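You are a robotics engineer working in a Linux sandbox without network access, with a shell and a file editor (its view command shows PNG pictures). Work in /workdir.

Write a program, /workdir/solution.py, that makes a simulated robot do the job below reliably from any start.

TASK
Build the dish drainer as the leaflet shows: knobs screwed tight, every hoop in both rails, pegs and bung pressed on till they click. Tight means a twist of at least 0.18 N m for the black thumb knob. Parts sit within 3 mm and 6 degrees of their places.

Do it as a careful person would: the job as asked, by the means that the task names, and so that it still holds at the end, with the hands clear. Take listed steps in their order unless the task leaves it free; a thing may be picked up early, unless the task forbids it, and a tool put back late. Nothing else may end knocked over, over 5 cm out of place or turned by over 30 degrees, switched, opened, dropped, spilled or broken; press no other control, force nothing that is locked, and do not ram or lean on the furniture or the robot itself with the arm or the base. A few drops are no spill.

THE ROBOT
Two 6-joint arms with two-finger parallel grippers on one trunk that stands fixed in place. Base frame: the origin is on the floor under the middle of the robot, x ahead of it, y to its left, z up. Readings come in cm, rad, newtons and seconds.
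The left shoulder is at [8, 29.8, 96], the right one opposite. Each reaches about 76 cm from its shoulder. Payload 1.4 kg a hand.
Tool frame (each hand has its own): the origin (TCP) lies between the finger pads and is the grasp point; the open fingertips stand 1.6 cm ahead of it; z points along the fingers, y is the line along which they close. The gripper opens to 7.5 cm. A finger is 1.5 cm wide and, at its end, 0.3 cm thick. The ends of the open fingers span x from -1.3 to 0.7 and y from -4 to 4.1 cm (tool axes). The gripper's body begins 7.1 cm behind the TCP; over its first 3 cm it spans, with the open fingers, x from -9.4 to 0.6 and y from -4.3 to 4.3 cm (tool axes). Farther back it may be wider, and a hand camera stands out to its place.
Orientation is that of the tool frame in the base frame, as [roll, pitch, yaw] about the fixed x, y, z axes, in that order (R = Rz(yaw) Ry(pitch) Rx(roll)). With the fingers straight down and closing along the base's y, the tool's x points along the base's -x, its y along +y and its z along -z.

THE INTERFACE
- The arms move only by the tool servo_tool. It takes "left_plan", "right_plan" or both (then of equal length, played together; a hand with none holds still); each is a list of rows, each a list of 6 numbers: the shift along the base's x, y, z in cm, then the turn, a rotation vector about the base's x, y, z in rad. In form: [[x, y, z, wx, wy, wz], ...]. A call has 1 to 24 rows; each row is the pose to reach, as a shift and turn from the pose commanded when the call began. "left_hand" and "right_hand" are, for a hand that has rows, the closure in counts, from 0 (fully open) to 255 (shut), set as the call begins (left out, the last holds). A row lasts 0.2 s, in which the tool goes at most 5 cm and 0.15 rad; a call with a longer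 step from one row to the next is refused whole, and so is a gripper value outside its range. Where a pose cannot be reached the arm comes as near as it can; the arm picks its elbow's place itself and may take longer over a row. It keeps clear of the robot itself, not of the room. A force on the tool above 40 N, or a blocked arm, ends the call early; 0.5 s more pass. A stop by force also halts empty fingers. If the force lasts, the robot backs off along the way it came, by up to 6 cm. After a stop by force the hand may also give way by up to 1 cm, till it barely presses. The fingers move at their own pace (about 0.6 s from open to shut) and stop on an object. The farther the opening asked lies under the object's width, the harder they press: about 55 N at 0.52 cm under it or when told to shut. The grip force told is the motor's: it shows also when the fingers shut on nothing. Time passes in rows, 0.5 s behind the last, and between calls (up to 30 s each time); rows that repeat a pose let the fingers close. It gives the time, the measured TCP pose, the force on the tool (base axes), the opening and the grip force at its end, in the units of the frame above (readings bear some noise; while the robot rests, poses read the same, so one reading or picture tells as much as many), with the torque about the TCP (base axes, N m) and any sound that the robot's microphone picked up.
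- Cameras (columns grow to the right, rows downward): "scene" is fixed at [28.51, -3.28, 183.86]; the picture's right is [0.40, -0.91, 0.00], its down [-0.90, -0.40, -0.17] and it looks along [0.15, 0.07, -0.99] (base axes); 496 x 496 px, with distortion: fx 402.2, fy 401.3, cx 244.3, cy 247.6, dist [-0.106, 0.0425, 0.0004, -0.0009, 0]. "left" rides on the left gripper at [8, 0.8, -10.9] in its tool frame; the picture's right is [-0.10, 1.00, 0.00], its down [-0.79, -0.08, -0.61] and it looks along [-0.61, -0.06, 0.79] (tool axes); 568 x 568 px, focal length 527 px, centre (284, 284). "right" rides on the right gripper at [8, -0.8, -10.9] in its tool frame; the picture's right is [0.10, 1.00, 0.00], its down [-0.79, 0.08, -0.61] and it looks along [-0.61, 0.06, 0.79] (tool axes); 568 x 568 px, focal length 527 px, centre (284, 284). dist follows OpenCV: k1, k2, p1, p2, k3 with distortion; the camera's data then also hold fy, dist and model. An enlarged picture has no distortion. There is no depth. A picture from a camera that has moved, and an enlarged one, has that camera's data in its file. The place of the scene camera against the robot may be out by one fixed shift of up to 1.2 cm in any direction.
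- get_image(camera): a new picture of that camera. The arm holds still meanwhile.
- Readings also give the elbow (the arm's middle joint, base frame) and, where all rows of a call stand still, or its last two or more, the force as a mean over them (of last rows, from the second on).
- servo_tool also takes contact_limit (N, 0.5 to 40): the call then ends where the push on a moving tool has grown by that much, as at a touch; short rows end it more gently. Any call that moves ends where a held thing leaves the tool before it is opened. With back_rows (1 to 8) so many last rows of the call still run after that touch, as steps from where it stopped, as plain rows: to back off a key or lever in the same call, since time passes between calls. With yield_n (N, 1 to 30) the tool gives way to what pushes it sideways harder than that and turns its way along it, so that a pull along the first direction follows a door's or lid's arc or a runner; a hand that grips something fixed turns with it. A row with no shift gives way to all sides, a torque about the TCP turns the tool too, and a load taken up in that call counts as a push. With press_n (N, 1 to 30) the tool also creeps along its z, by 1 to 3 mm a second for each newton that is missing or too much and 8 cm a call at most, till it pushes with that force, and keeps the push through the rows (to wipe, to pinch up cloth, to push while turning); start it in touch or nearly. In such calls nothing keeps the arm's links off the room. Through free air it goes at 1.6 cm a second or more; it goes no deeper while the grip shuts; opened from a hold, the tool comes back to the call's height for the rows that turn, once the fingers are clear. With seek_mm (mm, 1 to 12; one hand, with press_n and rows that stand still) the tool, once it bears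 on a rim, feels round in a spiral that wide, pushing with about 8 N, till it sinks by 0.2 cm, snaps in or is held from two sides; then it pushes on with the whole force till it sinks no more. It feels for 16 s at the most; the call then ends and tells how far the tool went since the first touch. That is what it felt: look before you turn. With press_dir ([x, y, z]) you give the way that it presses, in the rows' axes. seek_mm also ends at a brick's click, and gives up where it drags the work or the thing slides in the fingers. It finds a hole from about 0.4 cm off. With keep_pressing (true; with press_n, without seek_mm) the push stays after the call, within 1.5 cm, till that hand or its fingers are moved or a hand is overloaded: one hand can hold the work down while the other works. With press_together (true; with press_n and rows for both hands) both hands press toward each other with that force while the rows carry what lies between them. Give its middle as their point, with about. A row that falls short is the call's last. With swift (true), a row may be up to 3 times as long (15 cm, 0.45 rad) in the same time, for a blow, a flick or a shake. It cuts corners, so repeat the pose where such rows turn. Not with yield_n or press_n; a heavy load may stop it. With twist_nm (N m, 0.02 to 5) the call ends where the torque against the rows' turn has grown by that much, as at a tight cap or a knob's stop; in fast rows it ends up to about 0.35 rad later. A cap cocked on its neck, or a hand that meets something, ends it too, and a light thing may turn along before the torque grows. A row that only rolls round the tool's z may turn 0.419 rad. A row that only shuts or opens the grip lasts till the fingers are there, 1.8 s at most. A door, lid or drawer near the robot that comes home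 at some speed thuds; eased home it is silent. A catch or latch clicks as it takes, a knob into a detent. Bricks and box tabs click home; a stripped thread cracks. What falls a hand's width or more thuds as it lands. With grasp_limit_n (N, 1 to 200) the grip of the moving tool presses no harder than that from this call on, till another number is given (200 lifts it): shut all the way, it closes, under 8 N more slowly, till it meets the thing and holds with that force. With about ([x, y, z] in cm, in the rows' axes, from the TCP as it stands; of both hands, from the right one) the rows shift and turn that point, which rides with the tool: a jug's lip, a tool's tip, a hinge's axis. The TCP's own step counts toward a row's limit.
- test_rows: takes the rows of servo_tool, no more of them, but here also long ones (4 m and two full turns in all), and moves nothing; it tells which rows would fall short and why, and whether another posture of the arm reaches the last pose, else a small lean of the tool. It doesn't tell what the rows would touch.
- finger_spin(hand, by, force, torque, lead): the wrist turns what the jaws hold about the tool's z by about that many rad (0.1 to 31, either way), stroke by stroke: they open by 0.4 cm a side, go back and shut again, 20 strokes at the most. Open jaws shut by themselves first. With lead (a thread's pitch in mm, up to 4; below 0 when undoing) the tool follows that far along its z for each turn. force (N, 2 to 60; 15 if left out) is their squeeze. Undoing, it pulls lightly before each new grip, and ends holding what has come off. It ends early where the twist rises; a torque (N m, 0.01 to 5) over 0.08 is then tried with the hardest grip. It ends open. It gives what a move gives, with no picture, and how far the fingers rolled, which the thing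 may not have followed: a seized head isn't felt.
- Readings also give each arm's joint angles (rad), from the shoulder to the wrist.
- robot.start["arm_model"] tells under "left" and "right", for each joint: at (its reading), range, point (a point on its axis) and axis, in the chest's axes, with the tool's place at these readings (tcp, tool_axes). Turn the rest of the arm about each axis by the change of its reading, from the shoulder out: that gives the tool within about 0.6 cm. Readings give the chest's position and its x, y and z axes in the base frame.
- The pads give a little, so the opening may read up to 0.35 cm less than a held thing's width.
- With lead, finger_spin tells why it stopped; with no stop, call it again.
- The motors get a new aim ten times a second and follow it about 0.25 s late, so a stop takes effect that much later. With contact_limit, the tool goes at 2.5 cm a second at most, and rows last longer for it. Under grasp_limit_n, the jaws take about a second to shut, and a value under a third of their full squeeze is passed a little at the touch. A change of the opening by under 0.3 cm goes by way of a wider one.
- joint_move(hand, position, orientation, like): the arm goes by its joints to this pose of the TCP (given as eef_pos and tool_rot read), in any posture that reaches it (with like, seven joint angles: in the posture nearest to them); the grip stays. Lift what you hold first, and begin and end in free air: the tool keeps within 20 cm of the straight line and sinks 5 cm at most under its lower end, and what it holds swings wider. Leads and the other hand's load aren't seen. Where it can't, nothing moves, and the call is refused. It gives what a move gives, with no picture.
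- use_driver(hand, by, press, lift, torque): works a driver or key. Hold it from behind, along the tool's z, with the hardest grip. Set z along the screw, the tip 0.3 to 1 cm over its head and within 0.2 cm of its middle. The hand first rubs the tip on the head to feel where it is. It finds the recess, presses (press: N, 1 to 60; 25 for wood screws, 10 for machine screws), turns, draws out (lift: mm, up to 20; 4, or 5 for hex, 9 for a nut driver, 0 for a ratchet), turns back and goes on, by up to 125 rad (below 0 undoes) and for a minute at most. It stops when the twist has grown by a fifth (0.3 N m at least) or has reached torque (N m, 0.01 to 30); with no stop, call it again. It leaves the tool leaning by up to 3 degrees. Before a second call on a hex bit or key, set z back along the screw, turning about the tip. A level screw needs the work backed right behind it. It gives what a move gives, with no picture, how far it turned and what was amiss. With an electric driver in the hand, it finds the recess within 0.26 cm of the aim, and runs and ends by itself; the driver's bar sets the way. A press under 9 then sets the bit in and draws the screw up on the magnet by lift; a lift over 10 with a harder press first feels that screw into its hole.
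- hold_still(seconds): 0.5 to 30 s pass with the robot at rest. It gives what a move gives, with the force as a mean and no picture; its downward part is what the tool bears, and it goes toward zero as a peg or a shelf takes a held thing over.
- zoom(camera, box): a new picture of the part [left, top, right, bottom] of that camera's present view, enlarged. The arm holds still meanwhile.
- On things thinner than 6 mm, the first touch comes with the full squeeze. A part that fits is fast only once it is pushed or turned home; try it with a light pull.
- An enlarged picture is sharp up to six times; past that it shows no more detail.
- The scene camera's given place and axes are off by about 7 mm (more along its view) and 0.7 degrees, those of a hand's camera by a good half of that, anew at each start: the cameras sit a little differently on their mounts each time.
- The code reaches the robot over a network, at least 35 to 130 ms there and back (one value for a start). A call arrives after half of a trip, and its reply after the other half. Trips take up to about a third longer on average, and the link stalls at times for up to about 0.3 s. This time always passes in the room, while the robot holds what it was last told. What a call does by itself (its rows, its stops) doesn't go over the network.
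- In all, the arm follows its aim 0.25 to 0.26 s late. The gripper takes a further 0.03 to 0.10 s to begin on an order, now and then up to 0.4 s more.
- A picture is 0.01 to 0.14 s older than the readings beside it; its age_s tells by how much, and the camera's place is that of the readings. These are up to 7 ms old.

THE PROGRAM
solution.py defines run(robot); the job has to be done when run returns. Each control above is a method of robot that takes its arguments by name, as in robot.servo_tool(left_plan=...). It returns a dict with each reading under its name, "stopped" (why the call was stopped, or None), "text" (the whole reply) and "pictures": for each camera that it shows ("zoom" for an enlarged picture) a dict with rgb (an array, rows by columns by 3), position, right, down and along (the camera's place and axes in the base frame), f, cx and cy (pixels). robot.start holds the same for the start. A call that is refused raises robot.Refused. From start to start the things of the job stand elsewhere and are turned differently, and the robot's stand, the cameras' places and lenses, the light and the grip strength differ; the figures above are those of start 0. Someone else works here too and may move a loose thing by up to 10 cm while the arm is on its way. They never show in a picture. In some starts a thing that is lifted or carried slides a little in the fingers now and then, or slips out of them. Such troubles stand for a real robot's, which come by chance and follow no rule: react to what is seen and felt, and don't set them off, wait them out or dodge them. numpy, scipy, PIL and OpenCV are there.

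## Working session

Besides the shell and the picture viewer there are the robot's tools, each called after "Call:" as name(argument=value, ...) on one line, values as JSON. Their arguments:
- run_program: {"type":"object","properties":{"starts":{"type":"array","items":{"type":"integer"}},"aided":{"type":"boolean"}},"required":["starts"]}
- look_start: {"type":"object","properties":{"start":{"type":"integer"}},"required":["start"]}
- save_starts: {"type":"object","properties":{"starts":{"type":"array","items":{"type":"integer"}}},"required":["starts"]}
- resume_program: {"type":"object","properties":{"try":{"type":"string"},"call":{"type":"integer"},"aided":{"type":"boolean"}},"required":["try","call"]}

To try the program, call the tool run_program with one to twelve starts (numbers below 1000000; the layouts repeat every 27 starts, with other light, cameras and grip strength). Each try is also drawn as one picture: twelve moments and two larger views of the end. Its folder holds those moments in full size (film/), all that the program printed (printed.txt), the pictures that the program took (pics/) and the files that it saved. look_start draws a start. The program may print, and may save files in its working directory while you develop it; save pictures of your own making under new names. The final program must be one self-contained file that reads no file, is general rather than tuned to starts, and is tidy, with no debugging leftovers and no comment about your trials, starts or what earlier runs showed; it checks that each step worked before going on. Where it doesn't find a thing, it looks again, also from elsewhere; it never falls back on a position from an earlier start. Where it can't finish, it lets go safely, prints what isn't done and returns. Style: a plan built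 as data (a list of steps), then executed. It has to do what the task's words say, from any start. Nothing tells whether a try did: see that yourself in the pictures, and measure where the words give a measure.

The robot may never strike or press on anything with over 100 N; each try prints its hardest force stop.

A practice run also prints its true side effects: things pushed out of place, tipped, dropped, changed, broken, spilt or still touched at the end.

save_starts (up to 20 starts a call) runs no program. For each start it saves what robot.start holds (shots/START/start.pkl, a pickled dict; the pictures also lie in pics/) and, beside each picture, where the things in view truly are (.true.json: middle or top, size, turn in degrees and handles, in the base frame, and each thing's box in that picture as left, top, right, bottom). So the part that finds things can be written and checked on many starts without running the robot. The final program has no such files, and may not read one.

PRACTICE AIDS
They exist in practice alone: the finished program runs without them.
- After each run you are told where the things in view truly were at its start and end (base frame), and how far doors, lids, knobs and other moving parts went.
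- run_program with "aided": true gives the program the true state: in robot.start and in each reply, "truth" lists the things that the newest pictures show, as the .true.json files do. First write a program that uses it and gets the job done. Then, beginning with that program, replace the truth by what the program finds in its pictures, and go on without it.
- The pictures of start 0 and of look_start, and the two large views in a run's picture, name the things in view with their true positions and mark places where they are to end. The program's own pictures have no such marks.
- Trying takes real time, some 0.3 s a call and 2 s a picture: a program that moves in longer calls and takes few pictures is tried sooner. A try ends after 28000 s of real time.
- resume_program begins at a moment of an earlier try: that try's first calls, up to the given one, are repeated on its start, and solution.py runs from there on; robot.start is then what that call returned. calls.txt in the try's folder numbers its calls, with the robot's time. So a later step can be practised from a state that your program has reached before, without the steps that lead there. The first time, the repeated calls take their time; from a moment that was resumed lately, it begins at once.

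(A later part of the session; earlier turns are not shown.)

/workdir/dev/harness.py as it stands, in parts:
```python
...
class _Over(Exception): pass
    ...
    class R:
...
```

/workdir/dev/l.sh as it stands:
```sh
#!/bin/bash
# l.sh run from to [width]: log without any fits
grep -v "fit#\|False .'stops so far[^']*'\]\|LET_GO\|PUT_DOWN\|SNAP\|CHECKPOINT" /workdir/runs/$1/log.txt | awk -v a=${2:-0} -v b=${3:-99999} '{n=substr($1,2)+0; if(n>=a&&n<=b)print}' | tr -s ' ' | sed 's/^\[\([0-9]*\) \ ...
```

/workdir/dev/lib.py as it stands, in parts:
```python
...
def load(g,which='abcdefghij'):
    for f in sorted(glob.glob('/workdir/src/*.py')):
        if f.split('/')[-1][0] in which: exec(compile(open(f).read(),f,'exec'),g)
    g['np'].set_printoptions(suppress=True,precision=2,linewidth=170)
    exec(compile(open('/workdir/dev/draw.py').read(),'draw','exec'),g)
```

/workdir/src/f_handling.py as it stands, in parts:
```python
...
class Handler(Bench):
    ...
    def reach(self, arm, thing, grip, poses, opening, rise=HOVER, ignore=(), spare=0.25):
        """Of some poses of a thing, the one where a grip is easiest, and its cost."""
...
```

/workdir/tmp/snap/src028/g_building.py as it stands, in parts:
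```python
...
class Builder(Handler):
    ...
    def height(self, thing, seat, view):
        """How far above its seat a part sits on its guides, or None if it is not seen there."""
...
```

Call:
run_program(starts=[70,65,57,61,56,60,59,62,67,69,64,55], aided=true)

```text
start 70: the program ran to its end; ended at 17 s after 14 calls; force stops 0; side effects: none; picture: runs/029_start70/film.png
truly, at the start (base frame, cm): drainer base middle [52.1, -1.0, 76.5], turned -90.0 degrees; beech rail middle [31.6, 3.9, 75.7], turned -90.0 degrees; beech rail middle [37.6, 3.9, 75.7], turned -90.0 degrees; wire hoop middle [34.9, 29.9, 80.2], turned -90.0 degrees; wire hoop middle [39.5, 29.9, 80.2], turned -90.0 degrees; wire hoop middle [44.1, 30.0, 80.2], turned -90.0 degrees; wire hoop middle [48.7, 30.0, 80.2], turned -90.0 degrees; wire hoop middle [53.3, 30.0, 80.2], turned -90.0 degrees; wire hoop middle [57.9, 30.0, 80.2], turned -90.0 degrees; cutlery cup middle [49.6, -26.4, 78.7], turned -14.0 degrees; cutlery divider middle [43.7, -47.2, 75.9], turned 28.0 degrees; black thumb knob middle [26.5, -1.4, 74.9], turned 144.0 degrees; black thumb knob middle [26.4, -34.9, 75.3], turned 93.0 degrees; black thumb knob middle [29.5, -23.5, 75.6], turned -162.0 degrees; black thumb knob middle [28.8, -17.2, 75.6], turned -171.0 degrees; glass peg middle [33.9, -35.5, 79.4], turned -90.0 degrees
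truly, at the end (base frame, cm): drainer base middle [52.1, -1.0, 76.5], turned -90.0 degrees; beech rail middle [31.6, 3.9, 75.7], turned -90.0 degrees; beech rail middle [37.6, 3.9, 75.7], turned -90.0 degrees; wire hoop middle [34.9, 29.9, 80.2], turned -90.0 degrees; wire hoop middle [39.5, 29.9, 80.2], turned -90.0 degrees; wire hoop middle [44.1, 30.0, 80.2], turned -90.0 degrees; wire hoop middle [48.7, 30.0, 80.2], turned -90.0 degrees; wire hoop middle [53.3, 30.0, 80.2], turned -90.0 degrees; wire hoop middle [57.9, 30.0, 80.2], turned -90.0 degrees; cutlery cup middle [49.6, -26.4, 78.7], turned -14.0 degrees; cutlery divider middle [43.7, -47.2, 75.9], turned 28.0 degrees; black thumb knob middle [26.5, -1.4, 74.9], turned 144.0 degrees; black thumb knob middle [26.4, -34.9, 75.3], turned 93.0 degrees; black thumb knob middle [29.5, -23.5, 75.6], turned -162.0 degrees; black thumb knob middle [28.8, -17.2, 75.6], turned -171.0 degrees; glass peg middle [33.9, -35.5, 79.4], turned -90.0 degrees
find the base and the table: the base is not to be seen
find the base and the table: the base is not to be seen
find the base and the table: the base is not to be seen
find the base and the table: the base is not to be seen
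find the base and the table: the base is not to be seen
Not done: find the base and the table, calibrate the arms, find the parts, bring the base within reach, mount rail 1, mount rail 2, mount knob 1, mount knob 2, mount knob 3, mount knob 4, mount bung 1, mount hoop 1, mount hoop 2, mount hoop 3, mount hoop 4, mount hoop 5, mount hoop 6, mount cup 1, mount divider 1, mount peg 1, mount peg 2, mount peg 3
calls 14 pics 10 sim 7.7 real 29 cpu 9

start 65: the program ran to its end; ended at 2352 s after 1108 calls; force stops 0; side effects: none; picture: runs/029_start65/film.png
truly, at the start (base frame, cm): drainer base middle [52.0, 6.0, 76.5], turned -90.0 degrees; beech rail middle [31.5, 11.0, 75.7], turned -90.0 degrees; beech rail middle [37.5, 11.0, 75.7], turned -90.0 degrees; wire hoop middle [34.8, 37.0, 80.2], turned -90.0 degrees; wire hoop middle [39.4, 37.0, 80.2], turned -90.0 degrees; wire hoop middle [44.0, 37.0, 80.2], turned -90.0 degrees; wire hoop middle [48.6, 37.0, 80.2], turned -90.0 degrees; wire hoop middle [53.2, 37.0, 80.2], turned -90.0 degrees; wire hoop middle [57.8, 37.0, 80.2], turned -90.0 degrees; cutlery cup middle [50.1, -41.8, 78.0], turned 39.0 degrees; cutlery divider middle [48.7, -23.1, 79.6], turned -104.0 degrees; black thumb knob middle [41.4, -28.8, 75.6], turned -76.0 degrees; black thumb knob middle [35.4, -30.2, 75.6], turned 100.0 degrees; black thumb knob middle [36.3, -39.8, 74.9], turned -61.0 degrees; black thumb knob middle [26.9, 1.2, 75.2], turned -83.0 degrees; glass peg middle [32.7, -15.5, 79.4], turned -120.0 degrees
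truly, at the end (base frame, cm): drainer base middle [36.1, 2.1, 76.5], turned -96.0 degrees; beech rail middle [31.7, 8.1, 76.3], turned -96.0 degrees; beech rail middle [41.6, 7.1, 76.3], turned -96.0 degrees; wire hoop middle [35.9, 0.0, 80.4], turned 174.0 degrees; wire hoop middle [36.2, 3.3, 80.4], turned 174.0 degrees; wire hoop middle [36.5, 6.3, 80.4], turned 174.0 degrees; wire hoop middle [36.9, 9.3, 80.4], turned 174.0 degrees; wire hoop middle [37.2, 12.3, 80.4], turned 174.0 degrees; wire hoop middle [37.5, 15.2, 80.4], turned 174.0 degrees; cutlery cup middle [39.7, -13.0, 79.3], turned 79.0 degrees; cutlery divider middle [39.6, -13.0, 80.6], turned -96.0 degrees; black thumb knob middle [32.9, 19.6, 78.2], turned 34.0 degrees; black thumb knob middle [42.9, 18.5, 78.2], turned -101.0 degrees; black thumb knob middle [40.5, -4.4, 78.2], turned -119.0 degrees; black thumb knob middle [30.5, -3.3, 78.2], turned 165.0 degrees; glass peg middle [29.2, -8.0, 80.0], turned -70.0 degrees
The dish drainer is built.
calls 1108 pics 272 sim 2352.1 real 2630 cpu 256

start 57: the program ran to its end; ended at 2583 s after 1339 calls; force stops 0; side effects: none; picture: runs/029_start57/film.png
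truly, at the start (base frame, cm): drainer base middle [57.0, 11.0, 76.5], turned -90.0 degrees; beech rail middle [31.0, 17.0, 75.0], turned -91.0 degrees; beech rail middle [42.5, 16.0, 75.7], turned -90.0 degrees; wire hoop middle [39.8, 42.0, 80.2], turned -90.0 degrees; wire hoop middle [44.4, 42.0, 80.2], turned -90.0 degrees; wire hoop middle [49.0, 42.0, 80.2], turned -90.0 degrees; wire hoop middle [53.6, 42.0, 80.2], turned -90.0 degrees; wire hoop middle [58.2, 42.0, 80.2], turned -90.0 degrees; wire hoop middle [62.8, 42.0, 80.2], turned -90.0 degrees; cutlery cup middle [42.1, -2.9, 78.7], turned -2.0 degrees; cutlery divider middle [38.4, -15.3, 79.6], turned 20.0 degrees; black thumb knob middle [60.4, -27.0, 75.6], turned -96.0 degrees; black thumb knob middle [38.7, -36.4, 74.9], turned -125.0 degrees; black thumb knob middle [70.0, -16.8, 75.2], turned 129.0 degrees; black thumb knob middle [30.9, -8.4, 75.3], turned -89.0 degrees; glass peg middle [46.5, -36.4, 75.1], turned 0.0 degrees
truly, at the end (base frame, cm): drainer base middle [41.6, 11.4, 76.5], turned -90.0 degrees; beech rail middle [36.6, 16.9, 76.3], turned -90.0 degrees; beech rail middle [46.6, 17.0, 76.3], turned -90.0 degrees; wire hoop middle [41.6, 9.5, 80.4], turned -179.0 degrees; wire hoop middle [41.6, 12.5, 80.4], turned -179.0 degrees; wire hoop middle [41.6, 15.3, 80.4], turned -180.0 degrees; wire hoop middle [41.6, 18.7, 80.4], turned -180.0 degrees; wire hoop middle [41.5, 21.4, 80.4], turned -179.0 degrees; wire hoop middle [41.5, 24.3, 80.4], turned -180.0 degrees; cutlery cup middle [46.9, -3.1, 79.3], turned -12.0 degrees; cutlery divider middle [39.5, -27.2, 79.6], turned -151.0 degrees; black thumb knob middle [46.7, 5.5, 78.2], turned -102.0 degrees; black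 thumb knob middle [36.5, 28.4, 78.2], turned -117.0 degrees; black thumb knob middle [36.7, 5.4, 78.2], turned -74.0 degrees; black thumb knob middle [46.5, 28.5, 78.2], turned -83.0 degrees; glass peg middle [46.5, -36.4, 75.1], turned 0.0 degrees
bring the base within reach: the rail has moved
bring the base within reach: the knob has moved
mount divider 1: the base has moved
mount divider 1: the base has moved
mount divider 1: the divider is not in its place
mount divider 1: the base has moved
mount divider 1: the base has moved
Not done: mount divider 1, mount peg 1, mount peg 2, mount peg 3
calls 1339 pics 325 sim 2582.9 real 2747 cpu 271

start 61: the program ran to its end; ended at 2048 s after 1011 calls; force stops 0; side effects: none; picture: runs/029_start61/film.png
truly, at the start (base frame, cm): drainer base middle [54.4, 5.0, 76.5], turned -89.0 degrees; beech rail middle [31.5, 11.0, 75.7], turned -90.0 degrees; beech rail middle [37.5, 11.0, 75.7], turned -90.0 degrees; wire hoop middle [34.8, 37.0, 80.2], turned -90.0 degrees; wire hoop middle [39.4, 37.0, 80.2], turned -90.0 degrees; wire hoop middle [44.0, 37.0, 80.2], turned -90.0 degrees; wire hoop middle [48.6, 37.0, 80.2], turned -90.0 degrees; wire hoop middle [53.2, 37.0, 80.2], turned -90.0 degrees; wire hoop middle [57.8, 37.0, 80.2], turned -90.0 degrees; cutlery cup middle [65.4, -28.3, 78.5], turned -180.0 degrees; cutlery divider middle [44.4, -32.5, 79.6], turned 126.0 degrees; black thumb knob middle [26.5, 10.9, 74.9], turned -53.0 degrees; black thumb knob middle [31.0, -39.8, 74.9], turned -158.0 degrees; black thumb knob middle [39.0, -21.5, 75.6], turned -16.0 degrees; black thumb knob middle [26.0, -22.8, 74.9], turned -48.0 degrees; glass peg middle [37.3, -40.2, 78.7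], turned -64.0 degrees
truly, at the end (base frame, cm): drainer base middle [43.6, -2.5, 76.5], turned -90.0 degrees; beech rail middle [48.6, 3.0, 76.3], turned -90.0 degrees; beech rail middle [38.6, 3.0, 76.3], turned -90.0 degrees; wire hoop middle [43.6, -4.5, 80.4], turned -180.0 degrees; wire hoop middle [43.6, -1.5, 80.4], turned -180.0 degrees; wire hoop middle [43.6, 1.6, 80.4], turned -180.0 degrees; wire hoop middle [43.6, 4.6, 80.4], turned -180.0 degrees; wire hoop middle [43.6, 7.5, 80.4], turned -180.0 degrees; wire hoop middle [43.7, 10.5, 80.4], turned -180.0 degrees; cutlery cup middle [48.7, -17.2, 79.3], turned 148.0 degrees; cutlery divider middle [48.6, -17.2, 80.6], turned -180.0 degrees; black thumb knob middle [48.7, 14.5, 78.2], turned 75.0 degrees; black thumb knob middle [48.6, -8.5, 78.2], turned 98.0 degrees; black thumb knob middle [38.6, -8.5, 78.2], turned 18.0 degrees; black thumb knob middle [38.7, 14.5, 78.2], turned -65.0 degrees; glass peg middle [43.5, -13.3, 80.0], turned -13.0 degrees
bring the base within reach: the left arm was stopped: stopped in row 1 (left hand): the held thing left the tool; the commanded pose is now the measured one
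The dish drainer is built.
calls 1011 pics 241 sim 2048.1 real 2205 cpu 173

start 56: the program ran to its end; ended at 841 s after 355 calls; force stops 0; side effects: none; picture: runs/029_start56/film.png
truly, at the start (base frame, cm): drainer base middle [60.9, 3.4, 76.5], turned -90.0 degrees; beech rail middle [37.4, 12.8, 75.7], turned -96.0 degrees; beech rail middle [46.4, 8.4, 75.7], turned -90.0 degrees; wire hoop middle [43.7, 34.4, 80.2], turned -90.0 degrees; wire hoop middle [48.3, 34.4, 80.2], turned -90.0 degrees; wire hoop middle [52.9, 34.4, 80.2], turned -90.0 degrees; wire hoop middle [57.5, 34.4, 80.2], turned -90.0 degrees; wire hoop middle [62.1, 34.4, 80.2], turned -90.0 degrees; wire hoop middle [66.7, 34.4, 80.2], turned -90.0 degrees; cutlery cup middle [74.4, -25.9, 78.5], turned -151.0 degrees; cutlery divider middle [61.3, -28.5, 79.6], turned 41.0 degrees; black thumb knob middle [48.0, -15.6, 75.6], turned -17.0 degrees; black thumb knob middle [43.2, -18.2, 75.6], turned 16.0 degrees; black thumb knob middle [37.6, -11.5, 75.6], turned -84.0 degrees; black thumb knob middle [54.9, -19.8, 75.6], turned -169.0 degrees; glass peg middle [38.5, -31.6, 79.4], turned -57.0 degrees
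truly, at the end (base frame, cm): drainer base middle [43.7, -6.4, 76.5], turned -92.0 degrees; beech rail middle [50.4, 52.7, 75.0], turned 0.0 degrees; beech rail middle [66.0, -8.4, 75.7], turned 91.0 degrees; wire hoop middle [43.7, 34.4, 80.2], turned -90.0 degrees; wire hoop middle [48.3, 34.4, 80.2], turned -90.0 degrees; wire hoop middle [52.9, 34.4, 80.2], turned -90.0 degrees; wire hoop middle [57.5, 34.4, 80.2], turned -90.0 degrees; wire hoop middle [62.1, 34.4, 80.2], turned -90.0 degrees; wire hoop middle [66.7, 34.4, 80.2], turned -90.0 degrees; cutlery cup middle [74.4, -25.9, 78.5], turned -151.0 degrees; cutlery divider middle [61.3, -28.5, 79.6], turned 41.0 degrees; black thumb knob middle [55.4, -33.8, 75.6], turned -120.0 degrees; black thumb knob middle [42.1, -44.6, 74.9], turned -108.0 degrees; black thumb knob middle [46.5, -40.2, 74.9], turned -128.0 degrees; black thumb knob middle [40.6, -40.4, 74.9], turned 65.0 degrees; glass peg middle [38.5, -31.6, 79.4], turned -57.0 degrees
mount rail 1: the left arm was stopped: stopped in row 8 (left hand): the held thing left the tool; the commanded pose is now the measured one
mount rail 1: the right arm was stopped: stopped in row 1 (right hand): the held thing left the tool; the commanded pose is now the measured one
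mount rail 1: the rail cannot be gripped where it lies
mount rail 1: the rail cannot be gripped where it lies
mount rail 1: the rail cannot be gripped where it lies
Not done: mount rail 1, mount rail 2, mount knob 1, mount knob 2, mount knob 3, mount knob 4, mount bung 1, mount hoop 1, mount hoop 2, mount hoop 3, mount hoop 4, mount hoop 5, mount hoop 6, mount cup 1, mount divider 1, mount peg 1, mount peg 2, mount peg 3
calls 355 pics 106 sim 841.3 real 875 cpu 137

start 60: the program ran to its end; ended at 2269 s after 1161 calls; force stops 0; side effects: none; picture: runs/029_start60/film.png
truly, at the start (base frame, cm): drainer base middle [52.0, -4.0, 76.5], turned -90.0 degrees; beech rail middle [27.3, 7.8, 75.6], turned 84.0 degrees; beech rail middle [37.5, 1.0, 75.7], turned -90.0 degrees; wire hoop middle [34.8, 27.0, 80.2], turned -90.0 degrees; wire hoop middle [39.4, 27.0, 80.2], turned -90.0 degrees; wire hoop middle [44.0, 27.0, 80.2], turned -90.0 degrees; wire hoop middle [48.6, 27.0, 80.2], turned -90.0 degrees; wire hoop middle [53.2, 27.0, 80.2], turned -90.0 degrees; wire hoop middle [57.8, 27.0, 80.2], turned -90.0 degrees; cutlery cup middle [55.4, -53.2, 78.0], turned 51.0 degrees; cutlery divider middle [29.9, -13.8, 79.6], turned -61.0 degrees; black thumb knob middle [61.0, -38.4, 75.6], turned -158.0 degrees; black thumb knob middle [25.9, -22.5, 74.9], turned 33.0 degrees; glass peg middle [55.6, -38.9, 79.4], turned -8.0 degrees; glass peg middle [59.8, -30.6, 79.4], turned 126.0 degrees; drain bung middle [30.8, -24.4, 75.7], turned 39.0 degrees
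truly, at the end (base frame, cm): drainer base middle [42.6, -4.1, 76.5], turned -83.0 degrees; beech rail middle [36.9, 0.8, 76.3], turned 97.0 degrees; beech rail middle [46.8, 2.0, 76.3], turned -83.0 degrees; wire hoop middle [42.8, -5.9, 80.4], turned -173.0 degrees; wire hoop middle [42.4, -3.0, 80.4], turned -173.0 degrees; wire hoop middle [42.1, 0.0, 80.4], turned -172.0 degrees; wire hoop middle [41.7, 3.0, 80.4], turned -173.0 degrees; wire hoop middle [41.3, 6.0, 80.4], turned -173.0 degrees; wire hoop middle [40.9, 9.0, 80.4], turned -173.0 degrees; cutlery cup middle [49.5, -17.9, 79.3], turned 89.0 degrees; cutlery divider middle [49.4, -18.0, 80.6], turned -82.0 degrees; black thumb knob middle [48.3, -9.4, 78.2], turned 55.0 degrees; black thumb knob middle [38.4, -10.6, 78.2], turned -84.0 degrees; black thumb knob middle [35.5, 12.2, 78.2], turned 22.0 degrees; black thumb knob middle [45.4, 13.4, 78.2], turned -51.0 degrees; glass peg middle [38.2, -15.5, 80.0], turned 44.0 degrees
The dish drainer is built.
calls 1161 pics 297 sim 2269.0 real 2384 cpu 218

start 59: the program ran to its end; ended at 2373 s after 1162 calls; force stops 0; side effects: none; picture: runs/029_start59/film.png
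truly, at the start (base frame, cm): drainer base middle [52.0, 1.0, 76.5], turned -90.0 degrees; beech rail middle [31.1, 10.8, 75.7], turned 95.0 degrees; beech rail middle [37.5, 6.0, 75.7], turned -90.0 degrees; wire hoop middle [34.8, 32.0, 80.2], turned -90.0 degrees; wire hoop middle [39.4, 32.0, 80.2], turned -90.0 degrees; wire hoop middle [44.0, 32.0, 80.2], turned -90.0 degrees; wire hoop middle [48.6, 32.0, 80.2], turned -90.0 degrees; wire hoop middle [53.2, 32.0, 80.2], turned -90.0 degrees; wire hoop middle [57.8, 32.0, 80.2], turned -90.0 degrees; cutlery cup middle [58.8, -24.3, 78.7], turned 151.0 degrees; cutlery divider middle [56.7, -38.6, 79.6], turned -3.0 degrees; black thumb knob middle [33.8, -10.4, 75.6], turned -73.0 degrees; black thumb knob middle [54.6, -32.5, 75.6], turned -16.0 degrees; black thumb knob middle [72.3, -26.8, 74.9], turned 46.0 degrees; black thumb knob middle [25.9, -31.1, 74.9], turned 100.0 degrees; glass peg middle [29.4, -20.3, 79.4], turned 140.0 degrees
truly, at the end (base frame, cm): drainer base middle [39.0, -0.2, 76.5], turned -111.0 degrees; beech rail middle [36.3, 6.8, 76.3], turned 69.0 degrees; beech rail middle [45.6, 3.1, 76.3], turned -111.0 degrees; wire hoop middle [38.3, -2.0, 80.4], turned 159.0 degrees; wire hoop middle [39.3, 0.8, 80.4], turned 159.0 degrees; wire hoop middle [40.3, 3.3, 80.4], turned 159.0 degrees; wire hoop middle [41.5, 6.4, 80.4], turned 159.0 degrees; wire hoop middle [42.5, 8.9, 80.4], turned 159.0 degrees; wire hoop middle [43.6, 11.7, 80.4], turned 159.0 degrees; cutlery cup middle [38.4, -15.7, 79.3], turned 173.0 degrees; cutlery divider middle [38.3, -15.8, 80.6], turned -21.0 degrees; black thumb knob middle [40.6, 17.5, 78.2], turned 21.0 degrees; black thumb knob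 middle [41.4, -7.6, 78.2], turned -6.0 degrees; black thumb knob middle [32.1, -4.0, 78.2], turned 84.0 degrees; black thumb knob middle [49.9, 13.8, 78.2], turned -106.0 degrees; glass peg middle [29.6, -8.1, 80.0], turned 166.0 degrees
mount rail 2: the left arm was stopped: stopped in row 9 (left hand): the held thing left the tool; the commanded pose is now the measured one
mount rail 2: the base has moved
The dish drainer is built.
calls 1162 pics 280 sim 2372.8 real 2561 cpu 224

start 62: the program ran to its end; ended at 2226 s after 1089 calls; force stops 1, the hardest at 46 N; side effects: none; picture: runs/029_start62/film.png
truly, at the start (base frame, cm): drainer base middle [57.1, 3.0, 76.5], turned -89.0 degrees; beech rail middle [36.5, 7.7, 75.7], turned -89.0 degrees; beech rail middle [42.5, 7.8, 75.7], turned -89.0 degrees; wire hoop middle [39.5, 33.8, 80.2], turned -89.0 degrees; wire hoop middle [44.1, 33.8, 80.2], turned -89.0 degrees; wire hoop middle [48.7, 33.9, 80.2], turned -89.0 degrees; wire hoop middle [53.3, 34.0, 80.2], turned -89.0 degrees; wire hoop middle [57.9, 34.0, 80.2], turned -89.0 degrees; wire hoop middle [62.5, 34.1, 80.2], turned -89.0 degrees; cutlery cup middle [37.6, -31.0, 78.7], turned -15.0 degrees; cutlery divider middle [54.8, -22.9, 79.6], turned -73.0 degrees; black thumb knob middle [32.3, -24.2, 75.2], turned 105.0 degrees; black thumb knob middle [43.4, -47.0, 74.9], turned 90.0 degrees; black thumb knob middle [31.3, -9.8, 74.9], turned -12.0 degrees; black thumb knob middle [56.6, -30.5, 75.6], turned 30.0 degrees; glass peg middle [38.8, -44.5, 75.1], turned 25.0 degrees
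truly, at the end (base frame, cm): drainer base middle [39.2, 0.5, 76.5], turned -93.0 degrees; beech rail middle [34.5, 6.3, 76.3], turned -93.0 degrees; beech rail middle [44.5, 5.8, 76.3], turned -93.0 degrees; wire hoop middle [39.1, -1.4, 80.4], turned 177.0 degrees; wire hoop middle [39.3, 1.6, 80.4], turned 177.0 degrees; wire hoop middle [39.4, 4.6, 80.4], turned 177.0 degrees; wire hoop middle [39.6, 7.6, 80.4], turned 177.0 degrees; wire hoop middle [39.7, 10.7, 80.4], turned 177.0 degrees; wire hoop middle [39.9, 13.3, 80.4], turned 177.0 degrees; cutlery cup middle [43.6, -14.4, 79.3], turned 13.0 degrees; cutlery divider middle [43.5, -14.3, 80.6], turned -93.0 degrees; black thumb knob middle [45.1, 17.2, 78.2], turned -133.0 degrees; black thumb knob middle [43.9, -5.8, 78.2], turned -158.0 degrees; black thumb knob middle [35.2, 17.7, 78.2], turned 53.0 degrees; black thumb knob middle [33.9, -5.2, 78.2], turned -82.0 degrees; glass peg middle [32.9, -10.0, 80.0], turned 77.0 degrees
mount knob 1: the right arm was stopped: stopped in row 14 (right hand): the force on the tool passed its limit at 46 N (the readings are from after the stop); the commanded pose is now the measured one
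The dish drainer is built.
calls 1089 pics 264 sim 2226.0 real 2325 cpu 191

start 67: the program ran to its end; ended at 2083 s after 1060 calls; force stops 0; side effects: none; picture: runs/029_start67/film.png
truly, at the start (base frame, cm): drainer base middle [56.1, 5.2, 76.5], turned -89.0 degrees; beech rail middle [35.5, 9.9, 75.7], turned -89.0 degrees; beech rail middle [41.5, 10.0, 75.7], turned -89.0 degrees; wire hoop middle [38.5, 35.9, 80.2], turned -89.0 degrees; wire hoop middle [43.1, 36.0, 80.2], turned -89.0 degrees; wire hoop middle [47.7, 36.0, 80.2], turned -89.0 degrees; wire hoop middle [52.3, 36.1, 80.2], turned -89.0 degrees; wire hoop middle [56.9, 36.2, 80.2], turned -89.0 degrees; wire hoop middle [61.5, 36.2, 80.2], turned -89.0 degrees; cutlery cup middle [63.8, -21.6, 78.7], turned -89.0 degrees; cutlery divider middle [54.8, -28.8, 79.6], turned 17.0 degrees; black thumb knob middle [30.7, -16.7, 74.9], turned -120.0 degrees; black thumb knob middle [51.6, -43.5, 74.9], turned -48.0 degrees; black thumb knob middle [30.9, -27.2, 75.3], turned -99.0 degrees; black thumb knob middle [45.6, -25.2, 75.6], turned -42.0 degrees; glass peg middle [65.3, -31.4, 79.4], turned 67.0 degrees
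truly, at the end (base frame, cm): drainer base middle [42.2, -2.5, 76.5], turned -96.0 degrees; beech rail middle [37.8, 3.5, 76.3], turned -96.0 degrees; beech rail middle [47.7, 2.5, 76.3], turned -96.0 degrees; wire hoop middle [42.0, -4.5, 80.4], turned 175.0 degrees; wire hoop middle [42.3, -1.4, 80.4], turned 174.0 degrees; wire hoop middle [42.6, 1.5, 80.4], turned 175.0 degrees; wire hoop middle [42.9, 4.5, 80.4], turned 175.0 degrees; wire hoop middle [43.3, 7.5, 80.4], turned 175.0 degrees; wire hoop middle [43.5, 10.3, 80.4], turned 174.0 degrees; cutlery cup middle [45.8, -17.6, 79.3], turned -135.0 degrees; cutlery divider middle [45.8, -17.6, 80.6], turned -6.0 degrees; black thumb knob middle [46.6, -9.0, 78.2], turned -22.0 degrees; black thumb knob middle [36.6, -8.0, 78.2], turned 59.0 degrees; black thumb knob middle [48.9, 13.9, 78.2], turned -3.0 degrees; black thumb knob middle [39.0, 14.9, 78.2], turned -63.0 degrees; glass peg middle [35.3, -12.7, 80.0], turned 137.0 degrees
mount cup 1: the cup has moved
The dish drainer is built.
calls 1060 pics 260 sim 2083.0 real 2181 cpu 185

start 69: the program ran to its end; ended at 2002 s after 1035 calls; force stops 0; side effects: none; picture: runs/029_start69/film.png
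truly, at the start (base frame, cm): drainer base middle [52.0, 11.0, 76.5], turned -90.0 degrees; beech rail middle [31.5, 16.0, 75.7], turned -90.0 degrees; beech rail middle [37.7, 7.6, 75.7], turned 92.0 degrees; wire hoop middle [34.8, 42.0, 80.2], turned -90.0 degrees; wire hoop middle [39.4, 42.0, 80.2], turned -90.0 degrees; wire hoop middle [44.0, 42.0, 80.2], turned -90.0 degrees; wire hoop middle [48.6, 42.0, 80.2], turned -90.0 degrees; wire hoop middle [53.2, 42.0, 80.2], turned -90.0 degrees; wire hoop middle [57.8, 42.0, 80.2], turned -90.0 degrees; cutlery cup middle [65.7, -17.5, 78.4], turned 96.0 degrees; cutlery divider middle [52.7, -35.1, 78.9], turned -139.0 degrees; black thumb knob middle [28.4, -25.1, 75.6], turned 161.0 degrees; black thumb knob middle [40.9, -29.8, 75.6], turned -20.0 degrees; black thumb knob middle [34.0, -14.5, 75.6], turned 173.0 degrees; black thumb knob middle [28.2, -15.3, 75.6], turned 138.0 degrees; glass peg middle [51.2, -20.7, 79.4], turned -98.0 degrees
truly, at the end (base frame, cm): drainer base middle [39.2, 10.6, 76.5], turned -93.0 degrees; beech rail middle [44.4, 15.8, 76.3], turned -93.0 degrees; beech rail middle [34.5, 16.3, 76.3], turned 87.0 degrees; wire hoop middle [39.1, 8.4, 80.4], turned 178.0 degrees; wire hoop middle [39.3, 11.6, 80.4], turned 178.0 degrees; wire hoop middle [39.4, 14.6, 80.4], turned 178.0 degrees; wire hoop middle [39.5, 17.5, 80.4], turned 178.0 degrees; wire hoop middle [39.7, 20.6, 80.4], turned 178.0 degrees; wire hoop middle [39.8, 23.4, 80.4], turned 177.0 degrees; cutlery cup middle [43.6, -4.3, 79.3], turned 80.0 degrees; cutlery divider middle [43.6, -4.2, 80.6], turned -93.0 degrees; black thumb knob middle [43.9, 4.3, 78.2], turned -177.0 degrees; black thumb knob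 middle [33.9, 4.8, 78.2], turned 3.0 degrees; black thumb knob middle [35.0, 27.8, 78.2], turned 167.0 degrees; black thumb knob middle [45.0, 27.3, 78.2], turned 107.0 degrees; glass peg middle [32.6, -5.6, 80.0], turned -91.0 degrees
The dish drainer is built.
calls 1035 pics 250 sim 2002.2 real 2067 cpu 185

start 64: the program ran to its end; ended at 2323 s after 1200 calls; force stops 0; side effects: none; picture: runs/029_start64/film.png
truly, at the start (base frame, cm): drainer base middle [52.0, 11.0, 76.5], turned -90.0 degrees; beech rail middle [31.5, 16.0, 75.7], turned -90.0 degrees; beech rail middle [37.5, 16.0, 75.7], turned -90.0 degrees; wire hoop middle [34.8, 42.0, 80.2], turned -90.0 degrees; wire hoop middle [39.4, 42.0, 80.2], turned -90.0 degrees; wire hoop middle [44.0, 42.0, 80.2], turned -90.0 degrees; wire hoop middle [48.6, 42.0, 80.2], turned -90.0 degrees; wire hoop middle [53.2, 42.0, 80.2], turned -90.0 degrees; wire hoop middle [57.8, 42.0, 80.2], turned -90.0 degrees; cutlery cup middle [33.7, -10.3, 78.7], turned -16.0 degrees; cutlery divider middle [48.0, -14.4, 79.6], turned -13.0 degrees; black thumb knob middle [27.0, 24.5, 75.2], turned -157.0 degrees; black thumb knob middle [48.1, -20.4, 75.6], turned -72.0 degrees; black thumb knob middle [26.1, -13.4, 74.9], turned -98.0 degrees; black thumb knob middle [28.9, -17.7, 75.6], turned -177.0 degrees; glass peg middle [41.8, -16.2, 79.4], turned 94.0 degrees
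truly, at the end (base frame, cm): drainer base middle [41.7, 11.6, 76.5], turned -94.0 degrees; beech rail middle [37.0, 17.4, 76.3], turned -94.0 degrees; beech rail middle [47.0, 16.7, 76.3], turned -94.0 degrees; wire hoop middle [41.5, 9.6, 80.4], turned 177.0 degrees; wire hoop middle [41.7, 12.6, 80.4], turned 177.0 degrees; wire hoop middle [41.9, 15.5, 80.4], turned 176.0 degrees; wire hoop middle [42.1, 18.7, 80.4], turned 176.0 degrees; wire hoop middle [42.3, 21.5, 80.4], turned 176.0 degrees; wire hoop middle [42.5, 24.6, 80.4], turned 177.0 degrees; cutlery cup middle [45.9, -3.4, 79.3], turned -61.0 degrees; cutlery divider middle [45.8, -3.3, 80.6], turned -4.0 degrees; black thumb knob middle [47.8, 28.2, 78.2], turned -107.0 degrees; black thumb knob middle [36.3, 5.9, 78.2], turned 70.0 degrees; black thumb knob middle [37.8, 28.8, 78.2], turned 165.0 degrees; black thumb knob middle [46.3, 5.2, 78.2], turned -163.0 degrees; glass peg middle [41.0, 0.8, 80.0], turned 117.0 degrees
bring the base within reach: the left arm was stopped: stopped in row 1 (left hand): the held thing left the tool; the commanded pose is now the measured one
The dish drainer is built.
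calls 1200 pics 293 sim 2323.2 real 2492 cpu 235

start 55: the program ran to its end; ended at 2791 s after 1435 calls; force stops 0; side effects: none; picture: runs/029_start55/film.png
truly, at the start (base frame, cm): drainer base middle [57.0, 11.0, 76.5], turned -90.0 degrees; beech rail middle [36.5, 16.0, 75.7], turned -90.0 degrees; beech rail middle [42.5, 16.0, 75.7], turned -90.0 degrees; wire hoop middle [39.8, 42.0, 80.2], turned -90.0 degrees; wire hoop middle [44.4, 42.0, 80.2], turned -90.0 degrees; wire hoop middle [49.0, 42.0, 80.2], turned -90.0 degrees; wire hoop middle [53.6, 42.0, 80.2], turned -90.0 degrees; wire hoop middle [58.2, 42.0, 80.2], turned -90.0 degrees; wire hoop middle [62.8, 42.0, 80.2], turned -90.0 degrees; cutlery cup middle [50.2, -28.5, 78.7], turned 69.0 degrees; cutlery divider middle [40.1, -17.3, 79.6], turned -80.0 degrees; black thumb knob middle [44.0, 0.1, 75.6], turned 155.0 degrees; black thumb knob middle [43.2, -26.5, 75.6], turned -113.0 degrees; black thumb knob middle [40.8, -32.4, 74.9], turned -110.0 degrees; black thumb knob middle [39.2, -8.9, 75.6], turned 57.0 degrees; glass peg middle [33.5, -24.4, 79.4], turned -169.0 degrees
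truly, at the end (base frame, cm): drainer base middle [41.0, 11.9, 76.5], turned -93.0 degrees; beech rail middle [46.2, 17.1, 76.3], turned -93.0 degrees; beech rail middle [36.2, 17.6, 76.3], turned -93.0 degrees; wire hoop middle [40.8, 9.9, 80.4], turned 178.0 degrees; wire hoop middle [41.0, 13.0, 80.4], turned 178.0 degrees; wire hoop middle [41.1, 15.9, 80.4], turned 178.0 degrees; wire hoop middle [41.3, 19.0, 80.4], turned 177.0 degrees; wire hoop middle [41.4, 22.1, 80.4], turned 177.0 degrees; wire hoop middle [41.6, 24.7, 80.4], turned 177.0 degrees; cutlery cup middle [45.4, -2.9, 79.3], turned 86.0 degrees; cutlery divider middle [45.3, -2.9, 80.6], turned -93.0 degrees; black thumb knob middle [46.8, 28.6, 78.2], turned 135.0 degrees; black thumb knob middle [36.8, 29.1, 78.2], turned -118.0 degrees; black thumb knob middle [45.7, 5.7, 78.2], turned -42.0 degrees; black thumb knob middle [35.7, 6.2, 78.2], turned 89.0 degrees; glass peg middle [34.6, 1.4, 80.0], turned -116.0 degrees
mount rail 1: the rail does not go in
mount rail 1: the rail does not go in
mount rail 1: the rail does not go in
mount rail 2: the left arm was stopped: stopped in row 8 (left hand): the held thing left the tool; the commanded pose is now the measured one
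mount bung 1: the bung does not click
The dish drainer is built.
calls 1435 pics 338 sim 2791.1 real 3123 cpu 237
```

```bash
cd /workdir
python - <<'E'
import pickle,numpy as np
D=pickle.load(open('runs/029_start59/log.pkl','rb'))
c,p,t=D['truth'][-1]
print(type(t))
for x in (t if isinstance(t,list) else t.items()): print(x)
E
```

```text
<class 'list'>
{'name': 'drainer base', 'centre': [39.0, -0.2, 76.5], 'size': [39.6, 19.6, 3.7], 'yaw': -111.0, 'tilt': 0, 'foot_top_z': [74.7, 78.4]}
{'name': 'beech rail', 'centre': [36.3, 6.8, 76.3], 'size': [25.6, 2.4, 2.0], 'yaw': 69.0, 'tilt': 0, 'foot_top_z': [75.3, 77.3]}
{'name': 'beech rail', 'centre': [45.6, 3.1, 76.3], 'size': [25.6, 2.4, 2.0], 'yaw': -111.0, 'tilt': 0, 'foot_top_z': [75.3, 77.3]}
{'name': 'wire hoop', 'centre': [38.3, -2.0, 80.4], 'size': [10.6, 0.5, 10.3], 'yaw': 159.0, 'tilt': 1, 'foot_top_z': [75.3, 85.6]}
{'name': 'wire hoop', 'centre': [39.3, 0.8, 80.4], 'size': [10.6, 0.5, 10.3], 'yaw': 159.0, 'tilt': 1, 'foot_top_z': [75.3, 85.6]}
{'name': 'wire hoop', 'centre': [40.3, 3.3, 80.4], 'size': [10.6, 0.5, 10.3], 'yaw': 159.0, 'tilt': 4, 'foot_top_z': [75.3, 85.6]}
{'name': 'wire hoop', 'centre': [41.5, 6.4, 80.4], 'size': [10.6, 0.5, 10.3], 'yaw': 159.0, 'tilt': 1, 'foot_top_z': [75.3, 85.6]}
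{'name': 'wire hoop', 'centre': [42.5, 8.9, 80.4], 'size': [10.6, 0.5, 10.3], 'yaw': 159.0, 'tilt': 4, 'foot_top_z': [75.3, 85.6]}
{'name': 'wire hoop', 'centre': [43.6, 11.7, 80.4], 'size': [10.6, 0.5, 10.3], 'yaw': 159.0, 'tilt': 3, 'foot_top_z': [75.3, 85.6]}
{'name': 'cutlery cup', 'centre': [38.4, -15.7, 79.3], 'size': [5.8, 5.8, 8.0], 'yaw': 173.0, 'tilt': 0, 'foot_top_z': [75.3, 83.3]}
{'name': 'cutlery divider', 'centre': [38.3, -15.8, 80.6], 'size': [5.0, 5.0, 9.8], 'yaw': -21.0, 'tilt': 0, 'foot_top_z': [75.7, 85.5]}
{'name': 'black thumb knob', 'centre': [40.6, 17.5, 78.2], 'size': [2.7, 2.7, 1.8], 'yaw': 21.0, 'tilt': 0, 'foot_top_z': [77.3, 79.1]}
{'name': 'black thumb knob', 'centre': [41.4, -7.6, 78.2], 'size': [2.7, 2.7, 1.8], 'yaw': -6.0, 'tilt': 0, 'foot_top_z': [77.3, 79.1]}
{'name': 'black thumb knob', 'centre': [32.1, -4.0, 78.2], 'size': [2.7, 2.7, 1.8], 'yaw': 84.0, 'tilt': 0, 'foot_top_z': [77.3, 79.1]}
{'name': 'black thumb knob', 'centre': [49.9, 13.8, 78.2], 'size': [2.7, 2.7, 1.8], 'yaw': -106.0, 'tilt': 0, 'foot_top_z': [77.3, 79.1]}
{'name': 'glass peg', 'centre': [29.6, -8.1, 80.0], 'size': [3.0, 2.9, 9.4], 'yaw': 166.0, 'tilt': 0, 'foot_top_z': [75.3, 84.7]}
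```

View /workdir/runs/029_start59/film.png

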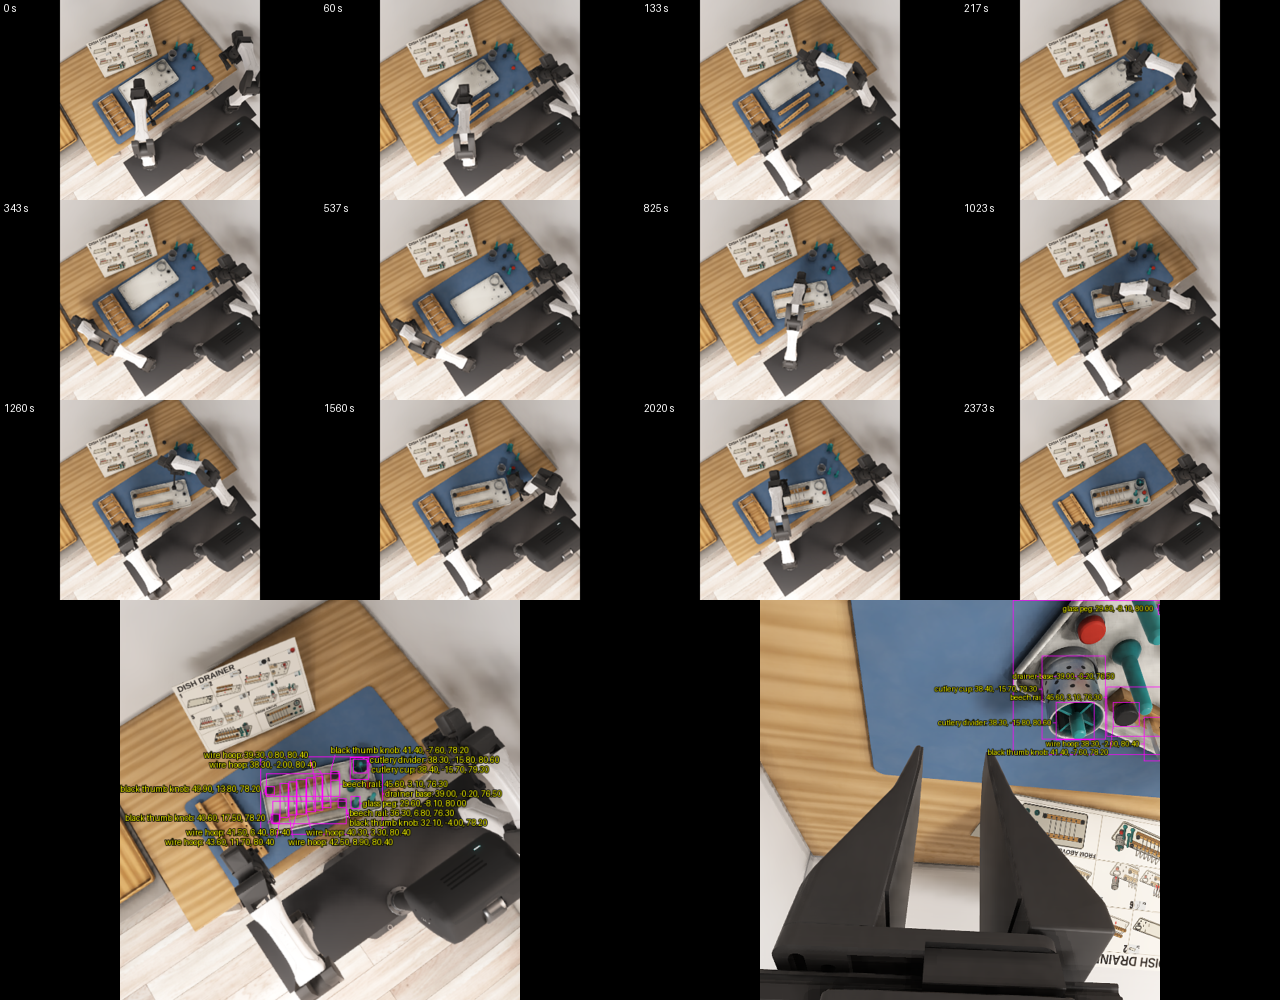

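```bash
cd /workdir; cat > dev/hoops.py <<'E'
import pickle,numpy as np,sys,glob
for d in sorted(glob.glob(f'runs/{sys.argv[1]}*')):
    D=pickle.load(open(d+'/log.pkl','rb'));S={}
    for c,p,t in D.get('truth',[]):
        b=[x for x in t if x['name']=='drainer base']
        if not b: continue
        b=b[0];a=np.radians(b['yaw']+90);R=np.array([[np.cos(a),np.sin(a)],[-np.sin(a),np.cos(a)]])
        for x in t:
            if x['name']=='wire hoop' and abs(x['centre'][2]-80.4)<.15:
                q=R@(np.array(x['centre'][:2])-b['centre'][:2])
                k=round((q[1]+2)/3)
                if 0<=k<6 and abs(q[0])<1:
                    v=x['tilt']*np.sign(q[1]+2-3*k) if x['tilt']>1 else x['tilt']
                    L=S.setdefault(k,[])
                    if not L or L[-1][1]!=v: L.append((c,v))
    print(d[-7:],' | '.join(' '.join(f'{c}:{v:.0f}' for c,v in S[k]) for k in sorted(S)))
E
python dev/hoops.py 029; bash dev/l.sh 029_start59 880 960
```

```text
start55 1166:0 1170:1 | 1193:0 1197:1 | 1219:1 | 1246:0 1250:2 | 1274:1 1278:3 | 1300:1 1339:-2
start56 
start57 1033:1 1037:0 | 1059:0 | 1085:0 1089:-3 | 1111:1 1115:3 | 1140:0 1144:1 | 1169:0 1173:-2
start59 888:1 | 915:0 919:1 | 947:1 951:-4 | 976:1 | 1006:1 1010:-3 1160:-4 | 1033:1 1037:-3
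start60 893:1 1059:2 | 920:1 | 946:1 | 972:1 976:2 | 998:1 1002:2 | 1024:1 1028:2
start61 729:0 | 756:0 760:1 | 782:1 | 809:1 | 836:1 840:0 | 862:1 866:0
start62 769:0 | 795:0 | 822:1 | 848:1 | 878:0 882:2 | 905:-2 907:-3
start64 897:1 901:0 | 924:1 928:0 | 951:0 955:1 | 978:0 982:1 1168:2 | 1007:0 1011:1 | 1033:0 1037:1
start65 797:1 801:-2 | 829:1 833:2 | 855:1 859:2 | 882:1 886:2 | 912:1 916:2 | 942:1 946:2
start67 730:0 734:1 | 757:1 | 784:1 | 811:1 815:0 870:1 | 837:1 982:2 | 866:1 870:-2
start69 752:1 832:-2 | 778:0 | 805:1 | 832:1 | 861:0 865:1 | 888:0 892:1
start70 
881 p206 sight [-0.08 0.11 3.04 -0.08 0.16 3.13] hold [-0.04 -0.24 0.1 1.31 0.38 0.06] F [4.3 -2.7 0.3] -0.06 
883 p206 ready [-0.08 0.03 2.09 -0.08 0.05 2.12]
885 p206 enter True [-0.24 0.14 0.61 -0.24 0.17 0.62] hold [-0.04 -0.24 0.1 1.31 0.38 0.06] F [1.3 1.2 3.] -0.15 
888 p207 sight [-0.09 0.11 -0.1 -0.09 0.14 -0.1] hold [-0.11 -0.08 0.01 0.28 0.18 0.07] F [2.2 -0.4 6.7] -0.09 
892 p208 INSPECT hoop@[37.77 -4.63 73.58] T1 v232
892 p208 -> [0.01 0.01 -0.15 -0.3 0.51 0.01]
892 p208 ===== mount hoop 2
892 p208 EXAMINE hoop@[39.36 29.51 73.41] T4
895 p209 GRASP hoop@[39.68 29.85 73.43] T2 move(left c=3.3 g=0.25 z0=[0.41 0.13 -0.9] to [39.11 -1.95 73.95] x1=[-0.94 0.32 -0.12])
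906 p212 sight [-0.25 0.27 4.61 -0.24 0.17 4.79] hold [0.09 -0.12 0.04 0.47 -0.02 -0.07] F [8.8 -5.5 0.] 0.04 
908 p213 sight [-0.13 0.24 3.16 -0.12 0.14 3.22] hold [0.08 -0.14 0.02 0.53 -0.04 -0.08] F [1.6 -0.4 0.8] 0.06 
910 p213 ready [-0.03 0.12 2.43 -0.03 0.09 2.46]
912 p213 enter True [0.05 -0.08 0.63 0.05 -0.08 0.64] hold [0.08 -0.14 0.02 0.53 -0.04 -0.08] F [-1. 0.4 2.8] 0.07 
915 p214 sight [0.16 -0.01 -0.17 0.16 -0.05 -0.23] hold [0.06 -0.08 -0.01 0.15 -0.06 -0.08] F [1.4 0. 7.3] -0.03 
919 p215 INSPECT hoop@[38.98 -2.09 73.48] T0 v239
919 p215 -> [0. 0.01 -0.09 -0.12 0.12 0.24]
919 p215 ===== mount hoop 3
919 p215 EXAMINE hoop@[43.96 29.42 73.45] T4
922 p216 GRASP hoop@[43.75 29.54 73.63] T1 move(left c=3.3 g=0.25 z0=[0.37 0.12 -0.92] to [40.23 0.86 73.95] x1=[-0.94 0.32 -0.12])
933 p219 sight [-0.3 0.11 4.71 -0.3 -0. 4.89] hold [0.17 -0.25 0.07 1.37 0.49 -0.03] F [8.6 -4.4 -0.3] 0.08 
935 p220 sight [-0.12 -0.12 3.36 -0.11 -0.19 3.38] hold [0.16 -0.28 0.07 1.52 0.5 -0.03] F [1.2 0.5 2.1] 0.02 
937 p220 ready [-0.05 -0.15 2.51 -0.05 -0.2 2.57]
938 p220 enter False [0.04 -0.61 1.73 0.04 -0.65 1.78] hold [0.16 -0.28 0.07 1.52 0.5 -0.03] F [-7.2 3.5 4.2] 0.11 
940 p221 sight [-0.04 0.25 3.27 -0.04 0.2 3.32] hold [0.06 0.01 -0.06 -0.27 0.26 -0.04] F [1.9 -1. 2.] 0.01 
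942 p221 ready [-0.19 0.12 2.32 -0.19 0.09 2.4]
944 p221 enter True [0.08 0.09 0.52 0.08 0.08 0.53] hold [0.06 0.01 -0.06 -0.27 0.26 -0.04] F [-0.2 0.2 3.] 0.07 
947 p222 sight [0.09 -0.03 -0.01 0.09 -0.03 -0.03] hold [0.02 0.19 -0.16 -1.38 0.29 -0.05] F [1.7 -1.1 6.3] -0.06 
951 p223 INSPECT hoop@[40.18 0.79 73.73] T0 v247
954 p224 -> [0.01 -0.03 -0.26 1.91 0.34 0.01]
954 p224 ===== mount hoop 4
954 p224 EXAMINE hoop@[48.56 29.33 73.48] T4
956 p225 GRASP hoop@[48.59 29.46 73.57] T2 move(left c=3.3 g=0.25 z0=[0.4 0.12 -0.91] to [41.17 3.71 73.95] x1=[-0.94 0.32 -0.12])
```

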